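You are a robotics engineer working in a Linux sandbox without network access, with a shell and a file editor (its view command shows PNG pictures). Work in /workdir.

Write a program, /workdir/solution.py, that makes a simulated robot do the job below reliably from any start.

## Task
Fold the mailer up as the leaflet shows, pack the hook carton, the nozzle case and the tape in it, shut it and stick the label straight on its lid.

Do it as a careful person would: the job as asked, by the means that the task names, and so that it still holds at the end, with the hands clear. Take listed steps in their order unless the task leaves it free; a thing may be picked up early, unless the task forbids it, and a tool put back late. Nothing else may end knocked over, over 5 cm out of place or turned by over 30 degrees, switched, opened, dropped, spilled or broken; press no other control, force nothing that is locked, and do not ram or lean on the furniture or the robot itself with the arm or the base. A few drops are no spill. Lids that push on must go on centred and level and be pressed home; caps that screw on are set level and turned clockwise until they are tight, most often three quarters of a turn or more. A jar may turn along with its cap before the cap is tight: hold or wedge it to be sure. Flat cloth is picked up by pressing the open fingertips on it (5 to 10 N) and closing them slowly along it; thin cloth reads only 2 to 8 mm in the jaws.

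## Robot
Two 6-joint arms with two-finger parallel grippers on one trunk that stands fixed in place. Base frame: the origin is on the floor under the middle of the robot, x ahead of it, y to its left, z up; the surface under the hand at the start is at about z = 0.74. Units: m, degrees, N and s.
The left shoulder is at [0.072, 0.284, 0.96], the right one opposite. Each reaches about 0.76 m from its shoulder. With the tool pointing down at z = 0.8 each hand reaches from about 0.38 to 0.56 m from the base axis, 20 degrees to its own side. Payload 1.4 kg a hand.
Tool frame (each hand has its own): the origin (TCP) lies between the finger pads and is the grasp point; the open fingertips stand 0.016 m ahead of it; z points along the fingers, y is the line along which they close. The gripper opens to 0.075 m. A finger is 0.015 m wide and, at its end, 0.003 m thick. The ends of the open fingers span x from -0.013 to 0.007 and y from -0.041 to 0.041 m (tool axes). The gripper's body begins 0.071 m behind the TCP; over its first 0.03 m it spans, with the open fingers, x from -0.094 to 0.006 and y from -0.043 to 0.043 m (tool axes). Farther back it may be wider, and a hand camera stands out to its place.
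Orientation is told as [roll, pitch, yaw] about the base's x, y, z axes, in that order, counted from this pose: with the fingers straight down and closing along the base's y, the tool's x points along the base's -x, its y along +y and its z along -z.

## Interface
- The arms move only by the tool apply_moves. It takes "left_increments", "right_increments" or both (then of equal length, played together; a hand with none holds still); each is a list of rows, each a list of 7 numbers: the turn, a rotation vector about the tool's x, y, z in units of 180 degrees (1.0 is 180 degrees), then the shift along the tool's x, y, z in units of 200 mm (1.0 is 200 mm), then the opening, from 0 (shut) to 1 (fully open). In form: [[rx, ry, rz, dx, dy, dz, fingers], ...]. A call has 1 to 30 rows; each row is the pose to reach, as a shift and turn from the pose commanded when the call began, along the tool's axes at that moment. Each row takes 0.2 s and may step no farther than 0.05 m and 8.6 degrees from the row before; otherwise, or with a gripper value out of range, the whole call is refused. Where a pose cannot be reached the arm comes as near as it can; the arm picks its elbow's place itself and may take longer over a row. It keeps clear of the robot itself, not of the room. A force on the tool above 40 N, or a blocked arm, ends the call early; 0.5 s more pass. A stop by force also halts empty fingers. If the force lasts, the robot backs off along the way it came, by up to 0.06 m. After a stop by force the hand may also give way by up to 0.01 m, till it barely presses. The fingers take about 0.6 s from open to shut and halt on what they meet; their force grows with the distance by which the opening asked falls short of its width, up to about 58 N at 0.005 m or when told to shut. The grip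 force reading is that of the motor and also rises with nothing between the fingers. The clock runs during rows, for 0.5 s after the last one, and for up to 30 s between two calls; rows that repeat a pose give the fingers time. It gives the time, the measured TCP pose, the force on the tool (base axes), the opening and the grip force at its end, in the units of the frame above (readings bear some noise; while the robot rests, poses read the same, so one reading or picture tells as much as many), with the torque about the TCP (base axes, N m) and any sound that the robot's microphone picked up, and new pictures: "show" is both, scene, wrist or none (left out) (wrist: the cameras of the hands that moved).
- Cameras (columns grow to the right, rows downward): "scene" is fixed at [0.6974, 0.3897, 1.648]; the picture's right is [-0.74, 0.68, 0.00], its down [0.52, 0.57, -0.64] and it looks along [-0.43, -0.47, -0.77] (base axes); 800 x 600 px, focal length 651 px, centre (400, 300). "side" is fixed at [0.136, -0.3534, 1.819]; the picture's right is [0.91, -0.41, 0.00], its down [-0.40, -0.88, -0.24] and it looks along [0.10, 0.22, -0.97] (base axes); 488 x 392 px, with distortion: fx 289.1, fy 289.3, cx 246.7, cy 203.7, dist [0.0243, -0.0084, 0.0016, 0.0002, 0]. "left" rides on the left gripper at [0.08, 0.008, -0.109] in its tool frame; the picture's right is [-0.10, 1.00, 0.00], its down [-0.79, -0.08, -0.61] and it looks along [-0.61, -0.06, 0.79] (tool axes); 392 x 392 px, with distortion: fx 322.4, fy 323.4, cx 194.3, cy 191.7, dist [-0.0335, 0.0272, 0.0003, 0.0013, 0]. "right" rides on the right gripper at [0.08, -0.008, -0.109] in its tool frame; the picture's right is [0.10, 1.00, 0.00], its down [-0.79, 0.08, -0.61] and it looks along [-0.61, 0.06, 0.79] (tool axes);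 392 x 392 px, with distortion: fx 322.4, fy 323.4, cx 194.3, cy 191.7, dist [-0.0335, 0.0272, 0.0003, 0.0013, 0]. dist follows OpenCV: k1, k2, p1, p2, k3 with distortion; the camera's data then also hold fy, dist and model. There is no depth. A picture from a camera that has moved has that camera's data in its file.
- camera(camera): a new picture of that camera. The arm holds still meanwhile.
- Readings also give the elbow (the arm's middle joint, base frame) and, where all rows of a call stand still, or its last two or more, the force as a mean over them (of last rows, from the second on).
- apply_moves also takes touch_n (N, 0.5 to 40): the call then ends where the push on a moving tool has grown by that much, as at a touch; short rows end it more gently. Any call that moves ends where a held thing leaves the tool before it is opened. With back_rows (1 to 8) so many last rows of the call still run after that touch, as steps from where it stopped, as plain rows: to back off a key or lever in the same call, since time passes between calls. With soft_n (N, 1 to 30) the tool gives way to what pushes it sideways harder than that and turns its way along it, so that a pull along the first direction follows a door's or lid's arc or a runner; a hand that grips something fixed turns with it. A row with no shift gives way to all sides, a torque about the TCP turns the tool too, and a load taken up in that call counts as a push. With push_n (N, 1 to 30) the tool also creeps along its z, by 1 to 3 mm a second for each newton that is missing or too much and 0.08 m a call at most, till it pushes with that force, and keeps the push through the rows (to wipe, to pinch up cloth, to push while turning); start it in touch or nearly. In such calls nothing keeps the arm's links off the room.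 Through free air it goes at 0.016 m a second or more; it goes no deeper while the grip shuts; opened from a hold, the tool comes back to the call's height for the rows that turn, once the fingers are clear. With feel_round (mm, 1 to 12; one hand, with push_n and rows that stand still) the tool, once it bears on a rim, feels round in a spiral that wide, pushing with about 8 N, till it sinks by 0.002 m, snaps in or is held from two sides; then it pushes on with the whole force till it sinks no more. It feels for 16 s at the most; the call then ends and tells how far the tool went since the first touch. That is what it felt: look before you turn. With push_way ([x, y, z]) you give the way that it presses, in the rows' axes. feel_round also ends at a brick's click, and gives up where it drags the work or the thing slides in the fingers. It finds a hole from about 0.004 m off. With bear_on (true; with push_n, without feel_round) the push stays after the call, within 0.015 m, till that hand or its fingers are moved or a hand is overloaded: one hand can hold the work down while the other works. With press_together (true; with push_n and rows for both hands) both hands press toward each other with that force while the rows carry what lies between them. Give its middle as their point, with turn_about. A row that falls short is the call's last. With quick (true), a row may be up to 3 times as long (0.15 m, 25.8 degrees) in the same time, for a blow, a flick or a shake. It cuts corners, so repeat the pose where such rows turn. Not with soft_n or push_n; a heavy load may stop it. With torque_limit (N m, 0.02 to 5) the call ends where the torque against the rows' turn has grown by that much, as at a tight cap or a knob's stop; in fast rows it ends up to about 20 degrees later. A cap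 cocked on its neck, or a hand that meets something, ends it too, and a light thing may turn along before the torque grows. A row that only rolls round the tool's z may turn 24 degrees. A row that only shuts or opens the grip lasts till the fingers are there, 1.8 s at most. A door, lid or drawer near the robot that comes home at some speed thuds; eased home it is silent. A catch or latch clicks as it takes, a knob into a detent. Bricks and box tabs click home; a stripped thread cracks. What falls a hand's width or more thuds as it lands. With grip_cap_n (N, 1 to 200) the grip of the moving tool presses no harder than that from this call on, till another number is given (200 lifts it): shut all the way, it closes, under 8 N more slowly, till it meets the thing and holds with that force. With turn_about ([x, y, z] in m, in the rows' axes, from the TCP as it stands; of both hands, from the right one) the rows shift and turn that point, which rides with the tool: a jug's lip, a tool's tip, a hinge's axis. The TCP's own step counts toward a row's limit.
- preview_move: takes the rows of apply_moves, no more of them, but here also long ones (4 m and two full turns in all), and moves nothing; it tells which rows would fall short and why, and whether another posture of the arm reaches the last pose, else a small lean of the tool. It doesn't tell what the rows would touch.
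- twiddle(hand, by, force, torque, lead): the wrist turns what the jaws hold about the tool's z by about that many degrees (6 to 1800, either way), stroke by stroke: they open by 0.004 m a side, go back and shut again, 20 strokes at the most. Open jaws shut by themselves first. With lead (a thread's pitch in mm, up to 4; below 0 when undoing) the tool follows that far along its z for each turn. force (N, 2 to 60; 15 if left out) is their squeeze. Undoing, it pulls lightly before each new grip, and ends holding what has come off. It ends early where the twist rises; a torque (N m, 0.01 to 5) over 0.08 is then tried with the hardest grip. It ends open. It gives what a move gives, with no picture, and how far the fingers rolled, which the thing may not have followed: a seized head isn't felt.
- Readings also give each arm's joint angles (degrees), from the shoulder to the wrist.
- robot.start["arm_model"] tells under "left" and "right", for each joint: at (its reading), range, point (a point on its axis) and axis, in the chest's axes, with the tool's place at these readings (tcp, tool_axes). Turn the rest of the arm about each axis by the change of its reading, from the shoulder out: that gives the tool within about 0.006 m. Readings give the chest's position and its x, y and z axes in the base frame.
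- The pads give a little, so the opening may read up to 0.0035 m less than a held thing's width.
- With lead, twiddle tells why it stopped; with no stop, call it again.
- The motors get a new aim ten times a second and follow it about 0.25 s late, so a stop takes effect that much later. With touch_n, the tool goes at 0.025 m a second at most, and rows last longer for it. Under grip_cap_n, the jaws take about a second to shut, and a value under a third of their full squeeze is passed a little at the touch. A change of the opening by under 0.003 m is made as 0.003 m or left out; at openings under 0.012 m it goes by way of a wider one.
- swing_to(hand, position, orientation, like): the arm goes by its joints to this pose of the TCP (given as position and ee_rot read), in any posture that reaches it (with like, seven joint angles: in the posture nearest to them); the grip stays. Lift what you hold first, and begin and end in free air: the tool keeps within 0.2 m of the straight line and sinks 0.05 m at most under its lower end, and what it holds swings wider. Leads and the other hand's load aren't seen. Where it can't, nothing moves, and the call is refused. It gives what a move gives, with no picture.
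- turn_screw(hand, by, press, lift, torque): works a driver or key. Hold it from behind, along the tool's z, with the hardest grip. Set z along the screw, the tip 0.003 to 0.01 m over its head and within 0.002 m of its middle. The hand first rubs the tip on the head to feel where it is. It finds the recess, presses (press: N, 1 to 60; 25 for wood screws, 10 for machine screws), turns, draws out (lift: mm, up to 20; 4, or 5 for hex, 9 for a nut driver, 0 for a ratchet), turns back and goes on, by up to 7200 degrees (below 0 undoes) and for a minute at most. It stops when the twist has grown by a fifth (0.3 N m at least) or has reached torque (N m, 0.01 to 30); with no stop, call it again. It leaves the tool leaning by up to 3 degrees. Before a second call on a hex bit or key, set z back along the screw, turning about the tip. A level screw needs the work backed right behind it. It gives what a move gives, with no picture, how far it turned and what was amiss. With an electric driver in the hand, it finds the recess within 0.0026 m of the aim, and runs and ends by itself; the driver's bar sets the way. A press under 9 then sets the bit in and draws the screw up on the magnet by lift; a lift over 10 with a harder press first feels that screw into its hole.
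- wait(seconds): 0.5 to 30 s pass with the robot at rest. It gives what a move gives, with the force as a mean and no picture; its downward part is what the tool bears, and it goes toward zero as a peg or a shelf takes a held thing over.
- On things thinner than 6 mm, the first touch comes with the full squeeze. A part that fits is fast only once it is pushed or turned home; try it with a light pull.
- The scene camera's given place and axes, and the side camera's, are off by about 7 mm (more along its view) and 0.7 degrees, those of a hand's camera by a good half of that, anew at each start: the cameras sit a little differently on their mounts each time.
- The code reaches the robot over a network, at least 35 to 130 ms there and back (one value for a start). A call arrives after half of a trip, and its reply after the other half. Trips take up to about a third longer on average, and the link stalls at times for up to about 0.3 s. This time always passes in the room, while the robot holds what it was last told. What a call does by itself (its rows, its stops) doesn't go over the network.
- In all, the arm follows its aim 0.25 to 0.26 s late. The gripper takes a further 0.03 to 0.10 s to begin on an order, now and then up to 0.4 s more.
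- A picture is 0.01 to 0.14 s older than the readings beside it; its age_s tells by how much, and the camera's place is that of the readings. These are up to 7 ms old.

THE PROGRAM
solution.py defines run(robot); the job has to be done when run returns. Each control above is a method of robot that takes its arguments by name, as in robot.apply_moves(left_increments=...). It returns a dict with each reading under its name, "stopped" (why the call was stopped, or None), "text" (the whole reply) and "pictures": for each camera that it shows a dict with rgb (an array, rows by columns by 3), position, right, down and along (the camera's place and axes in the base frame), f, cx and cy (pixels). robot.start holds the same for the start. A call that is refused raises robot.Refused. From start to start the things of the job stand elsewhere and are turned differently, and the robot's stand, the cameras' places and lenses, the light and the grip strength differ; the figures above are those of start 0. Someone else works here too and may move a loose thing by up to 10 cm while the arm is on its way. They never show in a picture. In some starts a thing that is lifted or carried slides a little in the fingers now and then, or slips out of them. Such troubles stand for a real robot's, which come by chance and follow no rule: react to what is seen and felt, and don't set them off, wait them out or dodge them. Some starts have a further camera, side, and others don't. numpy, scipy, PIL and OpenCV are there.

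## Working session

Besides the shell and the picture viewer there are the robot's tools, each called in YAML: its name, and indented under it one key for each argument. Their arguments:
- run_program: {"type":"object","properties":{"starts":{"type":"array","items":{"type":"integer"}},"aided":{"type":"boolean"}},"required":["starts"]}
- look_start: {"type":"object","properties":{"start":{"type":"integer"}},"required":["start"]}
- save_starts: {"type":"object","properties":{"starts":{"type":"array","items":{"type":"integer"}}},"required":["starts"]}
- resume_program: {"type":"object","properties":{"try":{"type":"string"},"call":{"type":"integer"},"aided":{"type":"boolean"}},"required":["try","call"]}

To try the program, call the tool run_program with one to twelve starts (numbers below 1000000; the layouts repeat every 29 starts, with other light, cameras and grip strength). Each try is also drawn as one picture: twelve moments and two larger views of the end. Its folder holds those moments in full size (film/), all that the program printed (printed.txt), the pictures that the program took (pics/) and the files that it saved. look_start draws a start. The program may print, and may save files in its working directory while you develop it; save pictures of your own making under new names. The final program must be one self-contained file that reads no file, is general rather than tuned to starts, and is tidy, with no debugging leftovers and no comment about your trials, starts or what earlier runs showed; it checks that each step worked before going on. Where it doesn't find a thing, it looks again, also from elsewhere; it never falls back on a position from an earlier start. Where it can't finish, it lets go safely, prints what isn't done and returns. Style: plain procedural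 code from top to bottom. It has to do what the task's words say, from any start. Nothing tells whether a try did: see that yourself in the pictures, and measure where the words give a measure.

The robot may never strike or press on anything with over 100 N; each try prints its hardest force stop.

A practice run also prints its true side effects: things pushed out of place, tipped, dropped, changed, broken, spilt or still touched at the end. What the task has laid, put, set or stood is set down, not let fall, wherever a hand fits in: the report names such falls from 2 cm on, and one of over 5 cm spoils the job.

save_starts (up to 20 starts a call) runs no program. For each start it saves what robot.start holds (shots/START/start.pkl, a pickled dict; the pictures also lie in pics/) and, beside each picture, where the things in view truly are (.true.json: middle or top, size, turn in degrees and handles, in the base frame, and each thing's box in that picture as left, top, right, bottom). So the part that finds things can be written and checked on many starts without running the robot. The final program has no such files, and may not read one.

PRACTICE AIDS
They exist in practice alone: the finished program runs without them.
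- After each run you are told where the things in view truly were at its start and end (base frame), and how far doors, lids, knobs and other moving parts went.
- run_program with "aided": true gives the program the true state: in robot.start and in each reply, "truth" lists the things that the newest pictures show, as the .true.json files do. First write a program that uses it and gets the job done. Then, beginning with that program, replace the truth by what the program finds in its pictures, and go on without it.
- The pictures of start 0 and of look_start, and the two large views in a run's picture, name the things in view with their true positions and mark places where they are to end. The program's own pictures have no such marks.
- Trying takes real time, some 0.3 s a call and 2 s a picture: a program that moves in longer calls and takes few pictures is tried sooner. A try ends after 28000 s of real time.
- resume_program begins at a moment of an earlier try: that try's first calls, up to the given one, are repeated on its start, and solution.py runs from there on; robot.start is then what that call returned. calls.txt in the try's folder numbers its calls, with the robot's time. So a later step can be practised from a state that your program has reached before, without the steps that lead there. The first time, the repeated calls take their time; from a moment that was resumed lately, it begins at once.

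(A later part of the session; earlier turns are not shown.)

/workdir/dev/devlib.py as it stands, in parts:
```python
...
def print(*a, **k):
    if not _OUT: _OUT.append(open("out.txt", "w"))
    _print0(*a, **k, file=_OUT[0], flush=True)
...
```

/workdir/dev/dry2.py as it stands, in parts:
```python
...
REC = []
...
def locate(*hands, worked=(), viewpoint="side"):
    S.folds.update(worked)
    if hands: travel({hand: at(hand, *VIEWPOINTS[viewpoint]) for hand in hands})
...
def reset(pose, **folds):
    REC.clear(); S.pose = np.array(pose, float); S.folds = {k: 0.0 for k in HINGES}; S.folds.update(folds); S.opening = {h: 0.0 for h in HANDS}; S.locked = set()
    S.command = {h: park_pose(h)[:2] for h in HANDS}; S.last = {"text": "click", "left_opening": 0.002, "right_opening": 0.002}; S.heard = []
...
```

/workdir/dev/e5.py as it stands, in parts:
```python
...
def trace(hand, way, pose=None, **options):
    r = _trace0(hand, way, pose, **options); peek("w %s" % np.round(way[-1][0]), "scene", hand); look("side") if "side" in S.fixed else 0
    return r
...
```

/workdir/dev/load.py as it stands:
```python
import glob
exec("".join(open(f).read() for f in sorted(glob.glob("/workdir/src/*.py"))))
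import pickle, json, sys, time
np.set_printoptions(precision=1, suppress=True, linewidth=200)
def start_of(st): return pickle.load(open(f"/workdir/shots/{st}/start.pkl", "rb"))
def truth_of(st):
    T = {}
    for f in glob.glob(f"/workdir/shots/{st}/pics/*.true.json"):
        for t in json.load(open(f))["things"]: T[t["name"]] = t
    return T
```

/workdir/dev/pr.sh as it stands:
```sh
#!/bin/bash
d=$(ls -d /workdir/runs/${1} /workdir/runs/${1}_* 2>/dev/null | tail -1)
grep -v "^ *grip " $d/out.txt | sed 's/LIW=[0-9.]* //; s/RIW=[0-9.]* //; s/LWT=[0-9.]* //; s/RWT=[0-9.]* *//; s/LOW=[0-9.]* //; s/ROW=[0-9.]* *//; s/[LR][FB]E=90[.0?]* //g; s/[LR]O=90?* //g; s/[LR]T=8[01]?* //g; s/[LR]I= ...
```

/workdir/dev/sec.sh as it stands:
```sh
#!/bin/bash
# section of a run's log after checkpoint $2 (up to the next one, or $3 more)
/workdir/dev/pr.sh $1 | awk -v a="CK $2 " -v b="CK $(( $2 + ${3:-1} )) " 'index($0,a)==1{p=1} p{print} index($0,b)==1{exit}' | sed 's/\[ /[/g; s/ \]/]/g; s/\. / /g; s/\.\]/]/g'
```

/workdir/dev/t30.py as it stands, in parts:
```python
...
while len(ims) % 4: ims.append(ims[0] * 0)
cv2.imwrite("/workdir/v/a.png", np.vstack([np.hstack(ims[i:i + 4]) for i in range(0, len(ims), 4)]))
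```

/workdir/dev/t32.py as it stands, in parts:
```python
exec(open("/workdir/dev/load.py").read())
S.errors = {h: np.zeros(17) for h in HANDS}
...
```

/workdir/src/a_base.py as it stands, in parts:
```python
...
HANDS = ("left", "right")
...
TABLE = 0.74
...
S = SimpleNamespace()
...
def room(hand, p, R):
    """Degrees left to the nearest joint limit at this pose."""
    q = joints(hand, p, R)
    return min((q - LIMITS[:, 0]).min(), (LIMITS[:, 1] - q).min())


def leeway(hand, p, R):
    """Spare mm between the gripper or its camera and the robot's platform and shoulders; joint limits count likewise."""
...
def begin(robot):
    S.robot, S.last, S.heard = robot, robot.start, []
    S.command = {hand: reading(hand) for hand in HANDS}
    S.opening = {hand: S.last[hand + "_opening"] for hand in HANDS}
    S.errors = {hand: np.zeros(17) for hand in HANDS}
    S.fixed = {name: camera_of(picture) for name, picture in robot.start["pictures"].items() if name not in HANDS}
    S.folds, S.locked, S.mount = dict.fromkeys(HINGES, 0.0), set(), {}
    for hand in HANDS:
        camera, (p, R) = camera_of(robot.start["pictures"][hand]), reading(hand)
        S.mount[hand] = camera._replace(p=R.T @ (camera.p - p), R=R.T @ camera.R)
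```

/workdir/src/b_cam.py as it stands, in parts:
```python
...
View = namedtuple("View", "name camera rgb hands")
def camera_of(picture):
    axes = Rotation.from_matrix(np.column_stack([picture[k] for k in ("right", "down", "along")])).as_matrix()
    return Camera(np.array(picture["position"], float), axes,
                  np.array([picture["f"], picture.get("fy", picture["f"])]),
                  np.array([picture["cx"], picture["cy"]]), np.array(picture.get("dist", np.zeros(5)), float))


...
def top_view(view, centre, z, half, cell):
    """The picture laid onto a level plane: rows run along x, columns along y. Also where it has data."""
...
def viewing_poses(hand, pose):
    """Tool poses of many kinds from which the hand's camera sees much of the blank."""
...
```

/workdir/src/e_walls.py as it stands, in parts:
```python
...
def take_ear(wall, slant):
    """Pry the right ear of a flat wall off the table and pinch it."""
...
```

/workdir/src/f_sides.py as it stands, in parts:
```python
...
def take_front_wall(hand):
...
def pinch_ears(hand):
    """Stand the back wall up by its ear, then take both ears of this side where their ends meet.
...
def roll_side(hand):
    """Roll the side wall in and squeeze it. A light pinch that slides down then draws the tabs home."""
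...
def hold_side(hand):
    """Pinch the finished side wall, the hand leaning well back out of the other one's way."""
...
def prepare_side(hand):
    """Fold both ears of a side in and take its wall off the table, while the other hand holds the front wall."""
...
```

View /workdir/runs/124_start38/film.png

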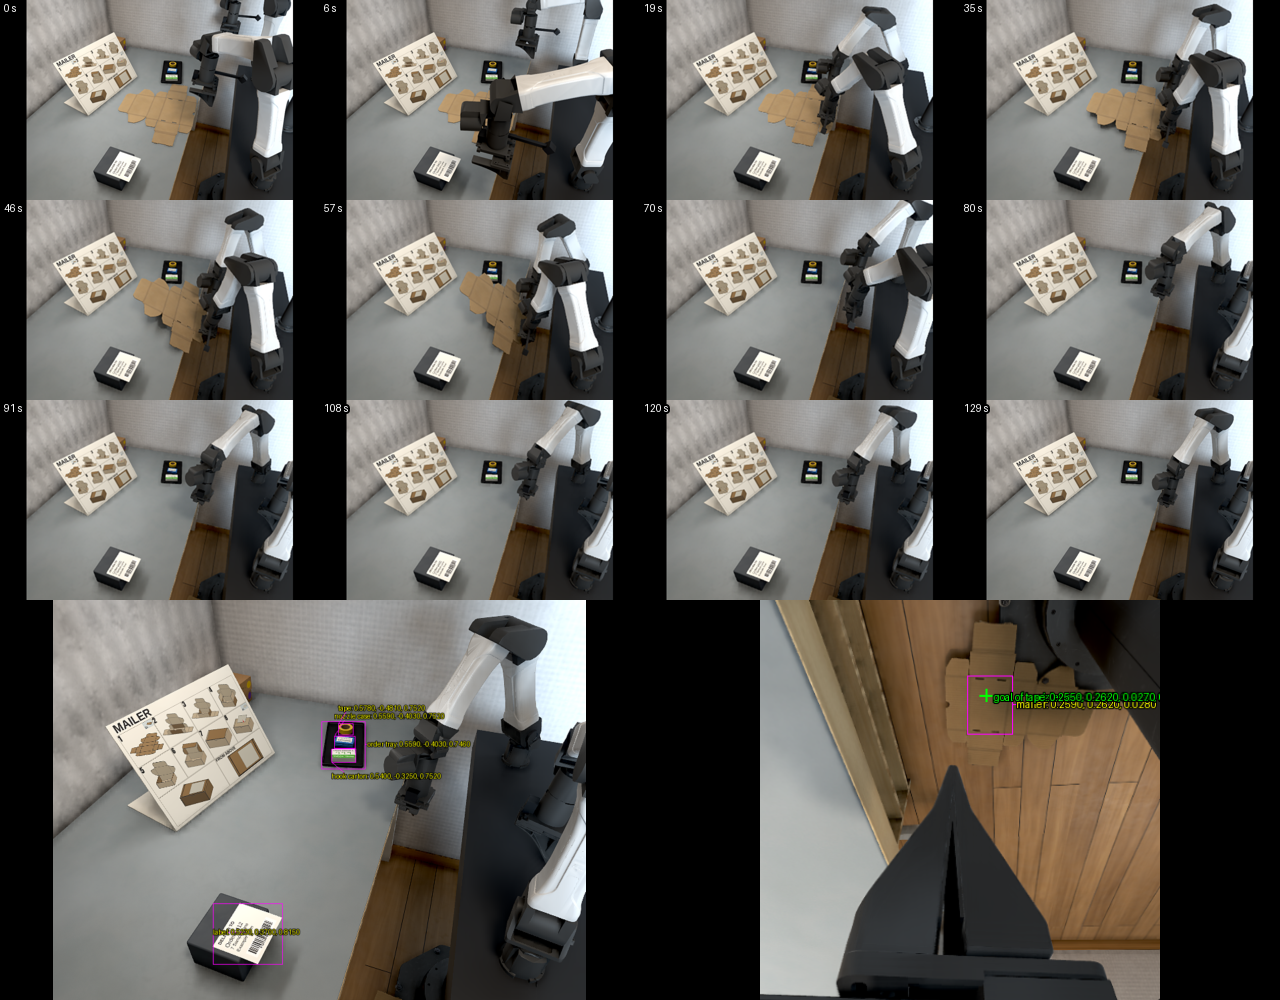

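```bash
cd /workdir && cat > dev/t33.py <<'EOF'
exec(open("/workdir/dev/load.py").read())
ims = []
for st in range(29):
    s = start_of(st); T = truth_of(st); best = None
    pic = s["pictures"]["scene"]; v = View("scene", camera_of(pic), pic["rgb"], {})
    top, seen = top_view(v, (0.35, 0.0), TABLE, 0.5, 0.005)
    im = np.ascontiguousarray(np.uint8(top[40:150][::-1, ::-1, ::-1]))
    im = cv2.resize(im, None, fx=1.25, fy=1.25)
    for x in (0.2, 0.3):
        r = int((149 - ((x - 0.35) / 0.005 + 100)) * 1.25); im[r, ::3] = (0, 0, 255)
    cv2.putText(im, "%d" % st, (3, 14), 0, 0.5, (0, 0, 255), 1); ims.append(im)
ims.append(ims[0] * 0)
cv2.imwrite("/workdir/v/a.png", np.vstack([np.hstack(ims[i:i + 5]) for i in range(0, 30, 5)]))
print([(st, truth_of(st)["mailer"]["centre"][0]) for st in range(29) if "mailer" in truth_of(st)])
EOF
python3 dev/t33.py
```

```text
[(0, 0.306), (1, 0.438), (2, 0.318), (3, 0.383), (4, 0.266), (5, 0.355), (6, 0.318), (7, 0.407), (8, 0.373), (9, 0.456), (10, 0.43), (11, 0.293), (12, 0.263), (13, 0.357), (14, 0.421), (15, 0.354), (16, 0.472), (17, 0.383), (18, 0.365), (19, 0.329), (20, 0.327), (21, 0.261), (22, 0.434), (23, 0.306), (24, 0.354), (25, 0.3), (26, 0.412), (27, 0.309), (28, 0.33)]
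```

View /workdir/v/a.png

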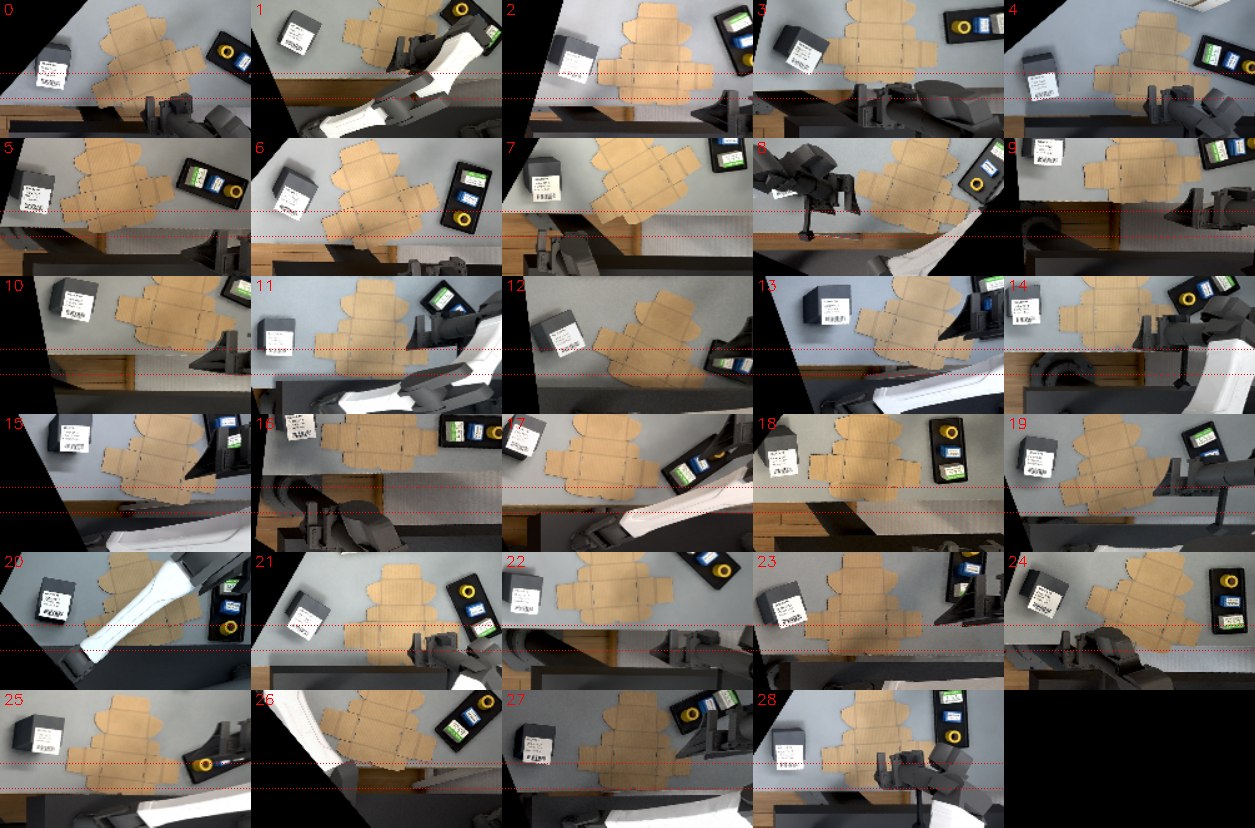

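```bash
cd /workdir && cat dev/dry2.py; sed -n '/^def survey/,/^def calibrate/p' src/b_cam.py
```

```text
exec(open("/workdir/dev/load.py").read())
S.errors = {h: np.zeros(17) for h in HANDS}
REC = []
def rep(*a): pass
peek = lab = judge = show_items = pause = bear_down = insist = lean_on = rep
def locate(*hands, worked=(), viewpoint="side"):
    S.folds.update(worked)
    if hands: travel({hand: at(hand, *VIEWPOINTS[viewpoint]) for hand in hands})
def lag(hand): return np.array([0, 7.0, 7.4])
def where(hand): return S.command[hand]
aim = where
def read_pose(hand, p, R): return p, R
def true_pose(hand, p, R, e=None): return p, R
def pinches_card(h): return True
def holds(g): return True
def send(rows, **kw):
    f = sys._getframe(1)
    while f.f_code.co_name in ("move", "go", "trace", "travel", "locate", "park"): f = f.f_back
    S.heard.append("click")
    for h, way in rows.items():
        for p, R, op in way: REC.append((h, p, R, op, "%s:%d" % (f.f_code.co_name, f.f_lineno - f.f_code.co_firstlineno), S.pose.copy()))
        S.command[h] = way[-1][:2]; S.opening[h] = way[-1][2]
def reset(pose, **folds):
    REC.clear(); S.pose = np.array(pose, float); S.folds = {k: 0.0 for k in HINGES}; S.folds.update(folds); S.opening = {h: 0.0 for h in HANDS}; S.locked = set()
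    S.command = {h: park_pose(h)[:2] for h in HANDS}; S.last = {"text": "click", "left_opening": 0.002, "right_opening": 0.002}; S.heard = []
def worst():
    r = min((room(h, p, R), h[0] + " " + tag) for h, p, R, _, tag, _ in REC); l = min((leeway(h, p, R), h[0] + " " + tag) for h, p, R, _, tag, _ in REC)
    return "room %3.0f %-18s" % r + ("leeway %3.0f %-18s" % l if l[0] < 0 and l[0] < 4 * (r[0] - 3) - 0.1 else " " * 29)
def table(name, job, poses, **folds):
    for pose in poses:
        reset(pose, **folds); job(); print(name, np.array(pose) * [1000, 1000, 1], worst())
if __name__ == "__main__":
    for x in (0.405, 0.42):
        table("rwing", lambda: fold_wing("right"), [(x, y, 0) for y in (-0.03, 0, 0.02, 0.05)], back=90, front=90, lid=-9, **{"right wing": -15})
        table("lwing", lambda: fold_wing("left"), [(x, y, 0) for y in (-0.12, -0.06, -0.03, 0, 0.02, 0.05)], back=90, front=90, lid=-9)
    for name, lean, ends in (("hook carton", 32, False), ("hook carton", 48, False), ("nozzle case", 32, True), ("tape", 32, False), ("tape", 48, False)):
        table(name, lambda: (put_in(name, Grasp(0, 0, lean, ends, 48, 0)), locate("right", viewpoint="above"), park("right")), [(0.39, y, 0) for y in (-0.01, 0.04)], back=90, front=90)
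def survey(hand, pose):
    """Look at the blank from all round; for each view the reading and the camera's place in the mailer's frame."""
    origin, axes = frame_of(pose)
    views, sightings = [], []
    for p, R in viewing_poses(hand, pose):
        go(hand, p, R, JAW, step=0.045, rest=1)
        views.append(look(hand))
        camera, covariance, count = fit_outline(views[-1], pose)
        if count >= 50:
            spread = np.kron(np.eye(2), axes)
            covariance = spread.T @ covariance @ spread * 0.3 + np.diag([1.0] * 3 + [0.04] * 3)
            sightings.append((reading(hand), axes.T @ (camera.p - origin), axes.T @ camera.R,
                              np.linalg.cholesky(np.linalg.inv(covariance)).T))
    go(hand, *park_pose(hand), step=0.045)
    return sightings, fingertip_pixels(hand, views)


def calibrate(pose, surveys):
```

```bash
cd /workdir && sed -n '/^def viewing_poses/,/^def survey/p' src/b_cam.py | head -30; cat > dev/t34.py <<'EOF'
exec(open("/workdir/dev/dry2.py").read().split('if __name__')[0])
def feel_table(hand, stop): trace(hand, [stop]); return 0
def free_y(*a): return S.pose[1]
def print(*a, **k):
    if not str(a[0]).startswith("lift"): __builtins__.print(*a, **k)
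def grid(name, job, xs, ys, yaw=0, **folds):
    print(name)
    for x in xs:
        line = []
        for y in ys:
            reset((x, y, yaw), **folds); job()
            r = min((room(h, p, R), h[0] + tag) for h, p, R, _, tag, _ in REC); l = min(leeway(h, p, R) for h, p, R, _, tag, _ in REC)
            line.append("%3.0f%s %-20s" % (r[0], "!" if l < min(0, 4 * (r[0] - 3) - 0.1) else " ", r[1][:20]))
        print("  %.3f" % x, "".join(line))
ys = (-0.13, -0.07, -0.01, 0.05)
if __name__ == "__main__":
    for x in (0.35, 0.38, 0.41):
        print(x, [[len(viewing_poses(h, np.array([x, y, 4]))) for h in HANDS] for y in ys])
    grid("take back ear", lambda: take_ear("back", 0), (0.35, 0.37, 0.39, 0.41), ys, 4)
    grid("take front ear", lambda: take_ear("front", 45), (0.43, 0.45, 0.47), ys, 10, back=77)
    grid("prep right", lambda: (take_front_wall("left"), prepare_side("right")), (0.39, 0.41, 0.43), ys, back=75, front=82)
    grid("prep left", lambda: (take_front_wall("right"), prepare_side("left")), (0.39, 0.41, 0.43), ys, back=75, front=82)
    def lock():
        pinch_ears("left"); locate("right"); S.folds["right outer"] = S.folds["left outer"] = 33; roll_side("right"); hold_side("right"); locate("left"); roll_side("left")
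    grid("lock", lock, (0.39, 0.41, 0.43), ys, back=75, front=90)
EOF
python3 dev/t34.py
```

```text
def viewing_poses(hand, pose):
    """Tool poses of many kinds from which the hand's camera sees much of the blank."""
    s, (origin, axes) = SIGN[hand], frame_of(pose)
    poses = []
    for u, v, yaw, ahead, inward in [
            (50, 70, -15, 0, 0), (60, 30, 20, -25, 0), (30, 60, 45, 15, 10), (80, 60, 60, -10, 30), (20, 20, 85, 0, 0),
            (40, 60, 90, 30, -5), (60, 90, 115, -10, -10), (70, 20, 110, 10, 35), (40, 100, 55, 5, -20)]:
        R = axes @ turn(Y, -ahead) @ turn(X, -s * inward) @ turn(Z, -s * yaw) @ DOWN
        target = origin + axes @ [u / 1000, s * v / 1000, 0]
        toward_shoulder = unit([0.06, 0.3 * s, TABLE] - target)
        sight = R @ [-0.5, 0, 0.866]
        for retreat in np.arange(0, 0.16, 0.02):
            camera = target + retreat * toward_shoulder + sight * 0.25 / sight[2]
            p = camera - R @ S.mount[hand].p
            if room(hand, p, R) > 5 and camera[0] > 0.2 and p[2] > TABLE + 0.09:
                poses.append((p, R))
                break
    return poses


def survey(hand, pose):Traceback (most recent call last):
  File "/workdir/dev/t34.py", line 18, in <module>
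    print(x, [[len(viewing_poses(h, np.array([x, y, 4]))) for h in HANDS] for y in ys])
                   ~~~~~~~~~~~~~^^^^^^^^^^^^^^^^^^^^^^^^
  File "<string>", line 462, in viewing_poses
AttributeError: 'types.SimpleNamespace' object has no attribute 'mount'
```

```bash
cd /workdir && sed -i 's/^ys = (-0.13/S.mount = {h: Camera(np.array([0.08, 0.008 * SIGN[h], -0.109]), None, None, None, None) for h in HANDS}\nys = (-0.13/' dev/t34.py && python3 dev/t34.py
```

```text
0.35 [[7, 6], [7, 6], [7, 6], [7, 7]]
0.38 [[7, 7], [6, 7], [7, 7], [6, 7]]
0.41 [[7, 7], [7, 6], [7, 6], [7, 6]]
take back ear
  0.350  15  ltake_ear:16         15  ltake_ear:16         15  ltake_ear:16         15  ltake_ear:16        
  0.370  13  rtake_ear:10         15  ltake_ear:16         15  ltake_ear:16         15  ltake_ear:16        
  0.390   7  rtake_ear:10         15  ltake_ear:16         15  ltake_ear:16         15  ltake_ear:16        
  0.410 -11  rtake_ear:10         12  rtake_ear:10         15  ltake_ear:16          6  rlift_edge:13       
take front ear
  0.430  15  ltake_ear:16         15  ltake_ear:16         14  rtake_ear:11         14  rtake_ear:11        
  0.450  15  ltake_ear:16         15  ltake_ear:16         15  ltake_ear:16         15  ltake_ear:16        
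  0.470  15  ltake_ear:16         15  ltake_ear:16         15  ltake_ear:16         15  ltake_ear:16        
prep right
  0.390   6  rfold_ear:14         17  rprepare_side:2      17  rprepare_side:2      17  rprepare_side:2     
  0.410  -1  rfold_ear:14         15  rfold_ear:14         17  rprepare_side:2      17  rprepare_side:2     
  0.430 -13  rfold_ear:14          9  rfold_ear:14         17  rprepare_side:2      17  rprepare_side:2     
prep left
  0.390  17  lprepare_side:2      17  lprepare_side:2      17  lprepare_side:2      17  lprepare_side:2     
  0.410  17  lprepare_side:2      17  lprepare_side:2      17  lprepare_side:2      17  lprepare_side:2     
  0.430  17  lprepare_side:2      17  lprepare_side:2      17  lprepare_side:2      14  lfold_ear:14        
lock
  0.390  16  rlock:1              17  rlock:1              17  rlock:1              17  rlock:1             
  0.410  16  rlock:1              17  rlock:1              17  rlock:1              17  rlock:1             
  0.430  16  rlock:1              17  rlock:1              17  rlock:1              17  rlock:1             
```

```bash
cd /workdir && sed -n 199,219p runs/124_start42/calls.txt | tr '\n' ';'; grep SHORT runs/124_start42/out.txt | cut -c1-600; ls runs/124_start42/film; python3 dev/show.py 124_start42 "[-8,-7,-5,-4,-3,-1]" 330 3
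```

```text
199 242.9 s camera;200 243.0 s camera;201 246.2 s apply_moves;202 247.2 s apply_moves;203 248.3 s apply_moves;204 249.1 s apply_moves;205 249.9 s apply_moves;206 250.7 s apply_moves;207 252.4 s apply_moves;208 253.6 s apply_moves;209 254.6 s apply_moves;210 257.0 s apply_moves;211 257.9 s apply_moves;212 259.5 s apply_moves;213 261.1 s apply_moves;214 264.3 s apply_moves;215 264.4 s camera;216 264.5 s camera;217 264.6 s camera;218 264.6 s camera;219 267.7 s apply_moves;SHORT stopped in row 2 (right hand): the force on the tool passed its limit at 40 N (the readings are from after the stop); the commanded pose is now the measured one []
00_0s.png
01_20s.png
02_42s.png
03_62s.png
04_84s.png
05_106s.png
06_132s.png
07_158s.png
08_191s.png
09_228s.png
10_257s.png
11_300s.png
```

View /workdir/v/a.png

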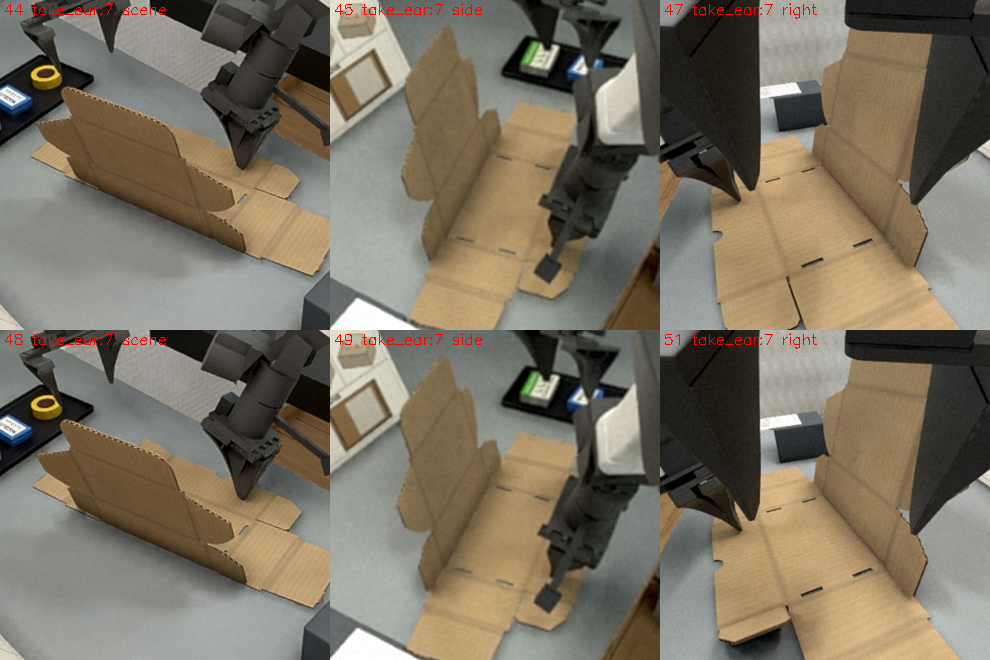

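```bash
cd /workdir && for r in 40 43 29 32 36; do echo == $r; dev/sec.sh 124_start$r 2 | cut -c1-170 | grep -v "^SOUND\|^astride\|^CK" | head -$([ $r -gt 39 ] && echo 12 || echo 7); done
```

```text
== 40
lock_sides:2 c271 t357 (394 13 0) moved -2 1 1 err [-0.5 -1.1 0.5] tilt 0.0 sh 0.96 front=88/90 LT=16/7
pinch_ears:18 c281 t368 (393 12 1) moved -1 -0 0 err [-0.9 -1.6 0.1] tilt 0.3 sh 0.97 back=76 LBE=86/76 LT=15/7
pinch_ears:29 c289 t374 (394 12 0) moved 1 -1 -1 err [-1.3 -1.2 0.6] tilt 0.6 sh 0.97 back=85 LFE=91/91 LBE=90/91 LT=15/7
lean l tip [7 92 7.9] lag [27.5 -11 18.8] rot [-1.9 -6.6 0.7] F [-2.8 0.2 20.7] op 2.2 
lock_sides:5 c299 t384 (394 12 0) moved 0 0 -0 err [-1 -0.6 0.5] tilt 0.4 sh 0.96 front=91/92 LT=14/7 RO=36 RT=11/10
squeezed r tip [-4.3 -88.8 26] lag [3.7 1.2 2] rot [0.1 -0.7 -0.5] F [-1.9 -2.3 0] op 8.4 
squeezed r tip [-1.1 -90.1 23.1] lag [-1.1 -0.1 5.1] rot [-0.5 0.2 0.7] F [-7.5 -0.8 17.8] op 8.5 
squeezed r tip [-6.7 -87.9 24.2] lag [5.3 2.1 4.2] rot [0.3 -1.1 -0.2] F [4.2 1.1 3.1] op 8.5 
squeezed r tip [-3.6 -91.6 22.1] lag [-3.6 -1.6 6.1] rot [-0.4 0.1 1.1] F [-11.9 -2.6 24.2] op 8.5 
FAILED the right side wall does not lock
== 43
lock_sides:2 c273 t365 (398 27 -0) moved -0 1 0 err [-0.1 -0.6 0] tilt 0.4 sh 0.98 front=89/90 LT=8/4
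pinch_ears:18 c283 t375 (396 28 1) moved -1 1 1 err [-0.2 -0.5 -0.2] tilt 0.6 sh 0.97 back=77 LFE=79/86 LBE=78/77
pinch_ears:29 c291 t382 (398 27 0) moved 1 -1 -1 err [-0.1 -0.5 0.3] tilt 0.4 sh 0.97 back=85 LFE=92/91 LBE=92/91 RO=39/35
lean l tip [5.9 90.9 7.5] lag [32.1 -16.4 20.1] rot [-3.7 -7.9 0.8] F [1.4 -1.6 14.5] op 2.1 
lock_sides:5 c301 t391 (398 27 -0) moved 0 0 -0 err [0.3 -0.2 0.3] tilt 0.2 sh 0.98 front=92/91 RO=34
squeezed r tip [-5.4 -88.3 24.8] lag [2.6 1.7 0.8] rot [0.4 -0.6 -0] F [1.6 2.1 -0.9] op 8.4 
squeezed r tip [-2.9 -89.8 22.3] lag [-2.9 0.2 4.3] rot [-0.4 0.3 0.4] F [-5.1 0.8 12.7] op 8.4 
squeezed r tip [-3.9 -87.6 24.3] lag [8.1 2.4 4.3] rot [0.4 -1.9 0.4] F [5.6 1.8 4.7] op 8.8 
squeezed r tip [-3.4 -90.6 22.9] lag [-3.4 -0.6 6.9] rot [-0.8 -0 1] F [-12 -2.7 23.2] op 8.8 
FAILED the right side wall does not lock
== 29
lock_sides:2 c340 t440 (395 -127 0) moved -0 1 0 err [-0.8 -0.1 -0.1] tilt 0.1 sh 0.98 front=89/90 LFE=80/85 LT=9/5
pinch_ears:18 c350 t450 (395 -126 1) moved -1 1 1 err [-1.2 0 0.1] tilt 0.5 sh 0.98 back=77 LFE=80/85 LBE=80/78 LT=10/5 RO=42/38
pinch_ears:29 c358 t457 (395 -126 0) moved 0 -0 -1 err [-1.4 0.3 0.4] tilt 0.4 sh 0.98 back=86 LFE=91/91 LBE=89/91 RO=41/36
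lean l tip [4.8 90.2 10.5] lag [25.1 -21.9 21.9] rot [-4.6 -6.3 1.1] F [-3.8 1.7 17] op 2.0 
lock_sides:5 c368 t466 (396 -126 0) moved 1 0 0 err [-0.5 0.5 0.4] tilt 0.3 sh 0.97 front=91/90
squeezed r tip [-5.6 -89.1 24.7] lag [2.4 0.9 0.7] rot [0.2 -0.8 -0.4] F [2.7 1.6 -0.7] op 8.5 
lean r tip [1.1 -90.9 16.7] lag [46.4 10.3 26.8] rot [2.7 -11 -1.2] F [-0.8 0.5 18.2] op 8.5 
== 32
lock_sides:2 c284 t364 (401 -70 1) moved -2 1 1 err [-1.2 -1.3 -0.2] tilt 0.5 sh 0.99 front=89/89 LFE=80/84
pinch_ears:18 c294 t374 (400 -70 1) moved -0 0 -0 err [-0.7 -1.1 -0.6] tilt 0.6 sh 0.98 back=77/77 LFE=80/84 LBE=78/78
pinch_ears:29 c302 t380 (400 -70 1) moved -0 -0 -0 err [-1.3 -0.6 -0.3] tilt 0.5 sh 0.97 back=88 LFE=91/90 LBE=91/90 LO=36/36
lean l tip [6.1 91.8 6.7] lag [25.8 -16.8 20.1] rot [-3.4 -6.4 0.9] F [-0.5 0 17.1] op 2.2 
lock_sides:5 c312 t389 (401 -69 1) moved 0 0 0 err [-1.1 -0.4 -0.1] tilt 0.1 sh 0.96 front=91/90 RO=35 RT=13/13
squeezed r tip [-5.6 -84.8 26.2] lag [2.4 5.2 2.2] rot [1.6 -0.3 -0.3] F [1 -2.4 2.8] op 17.7 
squeezed r tip [0.1 -90.2 24.2] lag [0.1 -0.2 6.2] rot [-0.6 -0.1 0.9] F [-12.7 -3.2 27.3] op 8.5 
== 36
lock_sides:2 c308 t394 (392 -55 0) moved -2 0 1 err [-0.7 -2 -0.4] tilt 0.1 sh 0.99 front=89/90 LFE=79/84 LT=8/6
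pinch_ears:18 c318 t406 (391 -54 1) moved -1 1 1 err [-0.7 -0.8 0.1] tilt 0.6 sh 0.98 back=76 LFE=79/84 LBE=80/77
pinch_ears:29 c326 t412 (392 -53 0) moved 1 0 -1 err [-0.9 0.2 -0.2] tilt 0.2 sh 0.98 back=88 LFE=92/90 LBE=91/90
lean l tip [5.5 93 3.8] lag [28 -19 19.4] rot [-3.7 -6.8 0.6] F [-3.8 -0.1 21.2] op 2.1 
lock_sides:5 c336 t421 (392 -53 0) moved 0 -0 -0 err [-0.6 0.1 -0.1] tilt 0.4 sh 0.98 front=91/90 RO=35
squeezed r tip [-5.4 -84.3 25.8] lag [2.6 5.7 1.8] rot [1.6 -0.4 -0.2] F [0.1 -2.6 4.7] op 17.7 
squeezed r tip [-1.4 -89.8 24.1] lag [-1.4 0.2 6.1] rot [-0.5 0.1 0.3] F [-11.7 -3.1 26.8] op 8.6 
```

```bash
cd /workdir && for r in 31 35 34; do echo == $r; dev/sec.sh 124_start$r 4 2 | cut -c1-150 | awk '/^fold_wing:10|^CK 5/{print} p{print} /^CK 5/{p=1}' | ([ $r = 34 ] && tail -8 || cat); done
```

```text
== 31
fold_wing:10 c505 t720 (403 5 -0) moved 1 1 1 err [0.3 -0.7 -0.3] tilt 0.4 sh 0.90 flap=99/74 RW=88/86
fold_wing:10 c545 t779 (403 -147 0) moved 1 -1 -1 err [-0.5 -1.2 -0.3] tilt 0.5 sh 0.94 flap=97/74 LW=87/86
CK 5 call 545 t 778.8 wall 2125
close:4 c558 t794 (423 -86 -18) moved 5 -5 -1 err [0.4 -1 -0.2] tilt 0.6 sh 0.95 flap=101/74
9 90 BW=90.4 FW=89.4 LLW=86.0 L=3.8 RFE=89.5 RLW=85.6 TF=80.8
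 r tip [19.9 -1.7 154.9] lag [-1.5 -1.7 -7.7] rot [-1.2 1.3 0.4] F [-0.3 -0.2 1.7] op 53.0 
13 102 BW=90.5 FW=89.4 LLW=85.9 L=4.9 RFE=89.5 RLW=85.6 TF=94.0
 r tip [13.7 -1.4 143] lag [-2.5 -1.4 -5.7] rot [-0.5 1 0.4] F [-1.7 -2.4 0.9] op 49.3 
8 115 BW=90.5 FW=89.4 LLW=85.9 L=7.7 RFE=89.5 RLW=85.5 TF=94.9
 r tip [14.1 -2.3 142.1] lag [-9.7 -2.3 -4.7] rot [-0.5 3 0.2] F [-3.5 -3.3 2.7] op 41.5 
14 118 BW=90.7 FW=89.4 LLW=85.9 L=18.1 RFE=89.5 RLW=85.5 TF=94.0
 r tip [11.9 -0.9 141.1] lag [-3.9 -0.9 -6.3] rot [-0.6 1.9 0.4] F [1.5 2 3.5] op 41.1 
27 118 BW=91.2 FW=89.4 LLW=86.3 L=28.3 RFE=89.5 RLW=85.8 TF=94.8
 r tip [-3.5 -0.5 132.9] lag [-1.8 -0.5 -4.2] rot [-0.7 1.3 0.3] F [2.2 1.8 2] op 41.5 
40 118 BW=91.2 FW=89.4 LLW=87.9 L=38.9 RFE=89.5 RLW=87.9 TF=94.3
 r tip [-16.3 -0.3 120.9] lag [-0.5 -0.3 -0.8] rot [-0.6 0.8 0.2] F [0.6 0.5 2.9] op 41.5 
52 118 BW=91.2 FW=89.4 LLW=88.3 L=51.0 RFE=89.5 RLW=88.3 TF=90.3
 r tip [-25.1 0.7 104.2] lag [-1.7 0.7 0.7] rot [-0.3 0.4 0.1] F [0.4 0.6 3.8] op 38.8 
63 118 BW=91.2 FW=89.4 LLW=88.5 L=60.1 RFE=89.5 RLW=88.5 TF=79.2
 r tip [-29.6 -1.2 87.9] lag [-2.6 -1.2 -1] rot [-0.7 0.7 -0.1] F [-0.4 -1.4 3.7] op 38.4 
68 30 BW=91.2 FW=89.4 LLW=88.5 L=61.7 RFE=89.5 RLW=88.5 TF=74.3
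 r tip [-43.4 -1.3 83.8] lag [-0.2 -1.3 -2] rot [-0.6 0.4 0.1] F [-0.9 -2.2 0] op 44.5 
72 12 BW=91.2 FW=89.4 LLW=88.6 L=64.5 RFE=89.5 RLW=88.6 TF=74.3
 r tip [-50.2 -1.6 83.3] lag [-2.2 -1.6 -3.6] rot [-0.4 1.1 -0] F [-2.1 -3.5 1.4] op 44.5 
90 5 BW=90.8 FW=89.4 LLW=88.8 L=75.2 RFE=89.5 RLW=88.8 TF=74.1
 r tip [-55.8 -4.4 63.1] lag [-2.9 -4.4 3.6] rot [-1.5 0.4 -0.2] F [-6.7 -4.8 23.7] op 44.2 
wide search, share 0.21
close:7 c595 t832 (451 6 -27) moved -2 96 -8 err [0.7 -1.5 -0.4] tilt 0.4 sh 0.91 front=104/89 lid=44/44 flap=101/74
FAILED the lid does not stay shut
== 35
fold_wing:10 c566 t750 (415 1 1) moved 0 1 0 err [-0.4 -2.1 -0.5] tilt 0.3 sh 0.98 RW=83/82
fold_wing:10 c606 t803 (403 -72 1) moved -1 -1 0 err [-1.4 -2.6 -0.5] tilt 0.3 sh 0.99 LW=90/88
CK 5 call 606 t 803.0 wall 2129
close:4 c619 t816 (422 -72 -17) moved 2 1 -0 err [-0.7 -1.3 -0.7] tilt 0.6 sh 1.00 
0 90 BW=90.0 FW=89.5 LLW=88.2 RLW=81.0 TF=100.2
 r tip [37.5 0.3 166.3] lag [-0.8 0.2 -4.8] rot [-0.5 1.2 0.1] F [-3.7 -2.4 -0.1] op 49.8 
3 102 BW=90.2 FW=89.5 LLW=88.2 L=4.7 RLW=81.0 TF=110.3
 r tip [30 0 153.6] lag [-0.5 0 -4.6] rot [-0.4 1.2 -0.1] F [-5 -3.3 0.4] op 46.8 
8 115 BW=90.5 FW=89.5 LLW=88.2 L=8.1 RLW=81.0 TF=122.0
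 r tip [23 0.1 142.6] lag [-0.8 0.1 -4.2] rot [-0.4 1.4 0] F [2.8 2.1 1.9] op 41.2 
14 118 BW=90.6 FW=89.5 LLW=88.2 L=14.6 RLW=81.0 TF=126.8
 r tip [13.5 -1.5 140] lag [-2.2 -1.5 -7.4] rot [-1.1 1.4 -0.5] F [2.7 3.2 1] op 41.2 
27 118 BW=91.2 FW=89.5 LLW=88.2 L=21.3 RLW=81.1 TF=131.6
 r tip [1.6 -1.4 135.9] lag [3.3 -1.4 -1.2] rot [-0.6 0.3 -0.9] F [1.3 -0.8 1.7] op 41.2 
40 118 BW=91.2 FW=89.5 LLW=88.2 L=34.5 RFE=89.5 RLW=87.3 TF=130.0
 r tip [-11.9 -2.1 123.1] lag [3.8 -2.1 1.4] rot [-0.8 -0.6 -0.8] F [0 -0.4 1.1] op 41.2 
52 118 BW=91.2 FW=89.5 LLW=88.2 L=48.3 RFE=89.5 RLW=88.2 TF=123.3
 r tip [-21.8 -2.2 104.2] lag [1.6 -2.2 0.7] rot [-0.8 -0.1 -0.6] F [-0.9 -3.4 5.3] op 41.2 
63 118 BW=91.2 FW=89.5 LLW=88.5 L=60.7 RFE=89.5 RLW=88.5 TF=123.1
 r tip [-25.4 -2.7 89.1] lag [1.5 -2.7 0.3] rot [-0.8 -0.4 -0.4] F [-1 -1.2 4.6] op 37.5 
68 30 BW=91.2 FW=89.5 LLW=88.6 L=65.7 RFE=89.5 RLW=88.6 TF=105.4
 r tip [-38.3 -0.9 86.3] lag [5 -0.9 0.5] rot [-1 -1.3 -0.3] F [0.5 0.4 0.3] op 44.8 
72 12 BW=91.2 FW=89.5 LLW=88.7 L=71.7 RFE=89.5 RLW=88.7 TF=103.2
 r tip [-43.9 -0.4 85.5] lag [4.1 -0.4 -1.4] rot [-0.8 -0.8 -0.2] F [-1 -2.8 2.3] op 44.8 
90 5 BW=88.3 FW=89.5 LLW=88.9 L=85.8 RFE=89.5 RLW=88.9 TF=92.9
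 r tip [-43.1 -2.4 68.6] lag [9.8 -2.4 9] rot [-1.2 -2.6 -0.6] F [-6.3 -3.3 26.7] op 44.5 
close:7 c651 t845 (418 -70 -17) moved -4 0 -0 err [-1.7 -0.2 -0.9] tilt 0.9 sh 0.96 lid=100/83 flap=76/96 RW=83/89 RT=81/93 RI=99/86
CK 6 call 651 t 844.9 wall 2244
== 34
68 30 BW=91.2 FW=89.7 LLW=88.5 L=61.6 RLW=88.5 TF=106.5
 r tip [-35.8 2.1 92] lag [7.5 2.1 6.2] rot [0.5 -2.6 -0.2] F [0.1 0 0.4] op 44.8 
72 12 BW=91.2 FW=89.7 LLW=88.6 L=67.6 RLW=88.6 TF=105.0
 r tip [-41.8 1.9 91.1] lag [6.1 1.9 4.2] rot [0.6 -2 0.2] F [-0.9 -2.3 2] op 44.8 
90 5 BW=91.2 FW=89.2 LLW=89.1 L=90.2 RLW=89.1 TF=89.5
 r tip [-47 1.5 64.8] lag [5.9 1.5 5.2] rot [0.7 -1.5 0.1] F [0.3 0.7 3.4] op 44.8 
close:7 c642 t866 (420 -21 -16) moved -1 -1 -0 err [-1.2 -0.6 -0.3] tilt 0.6 sh 0.94 lid=84/90 flap=76/89 LW=80/89
FAILED the lid does not stay shut
```

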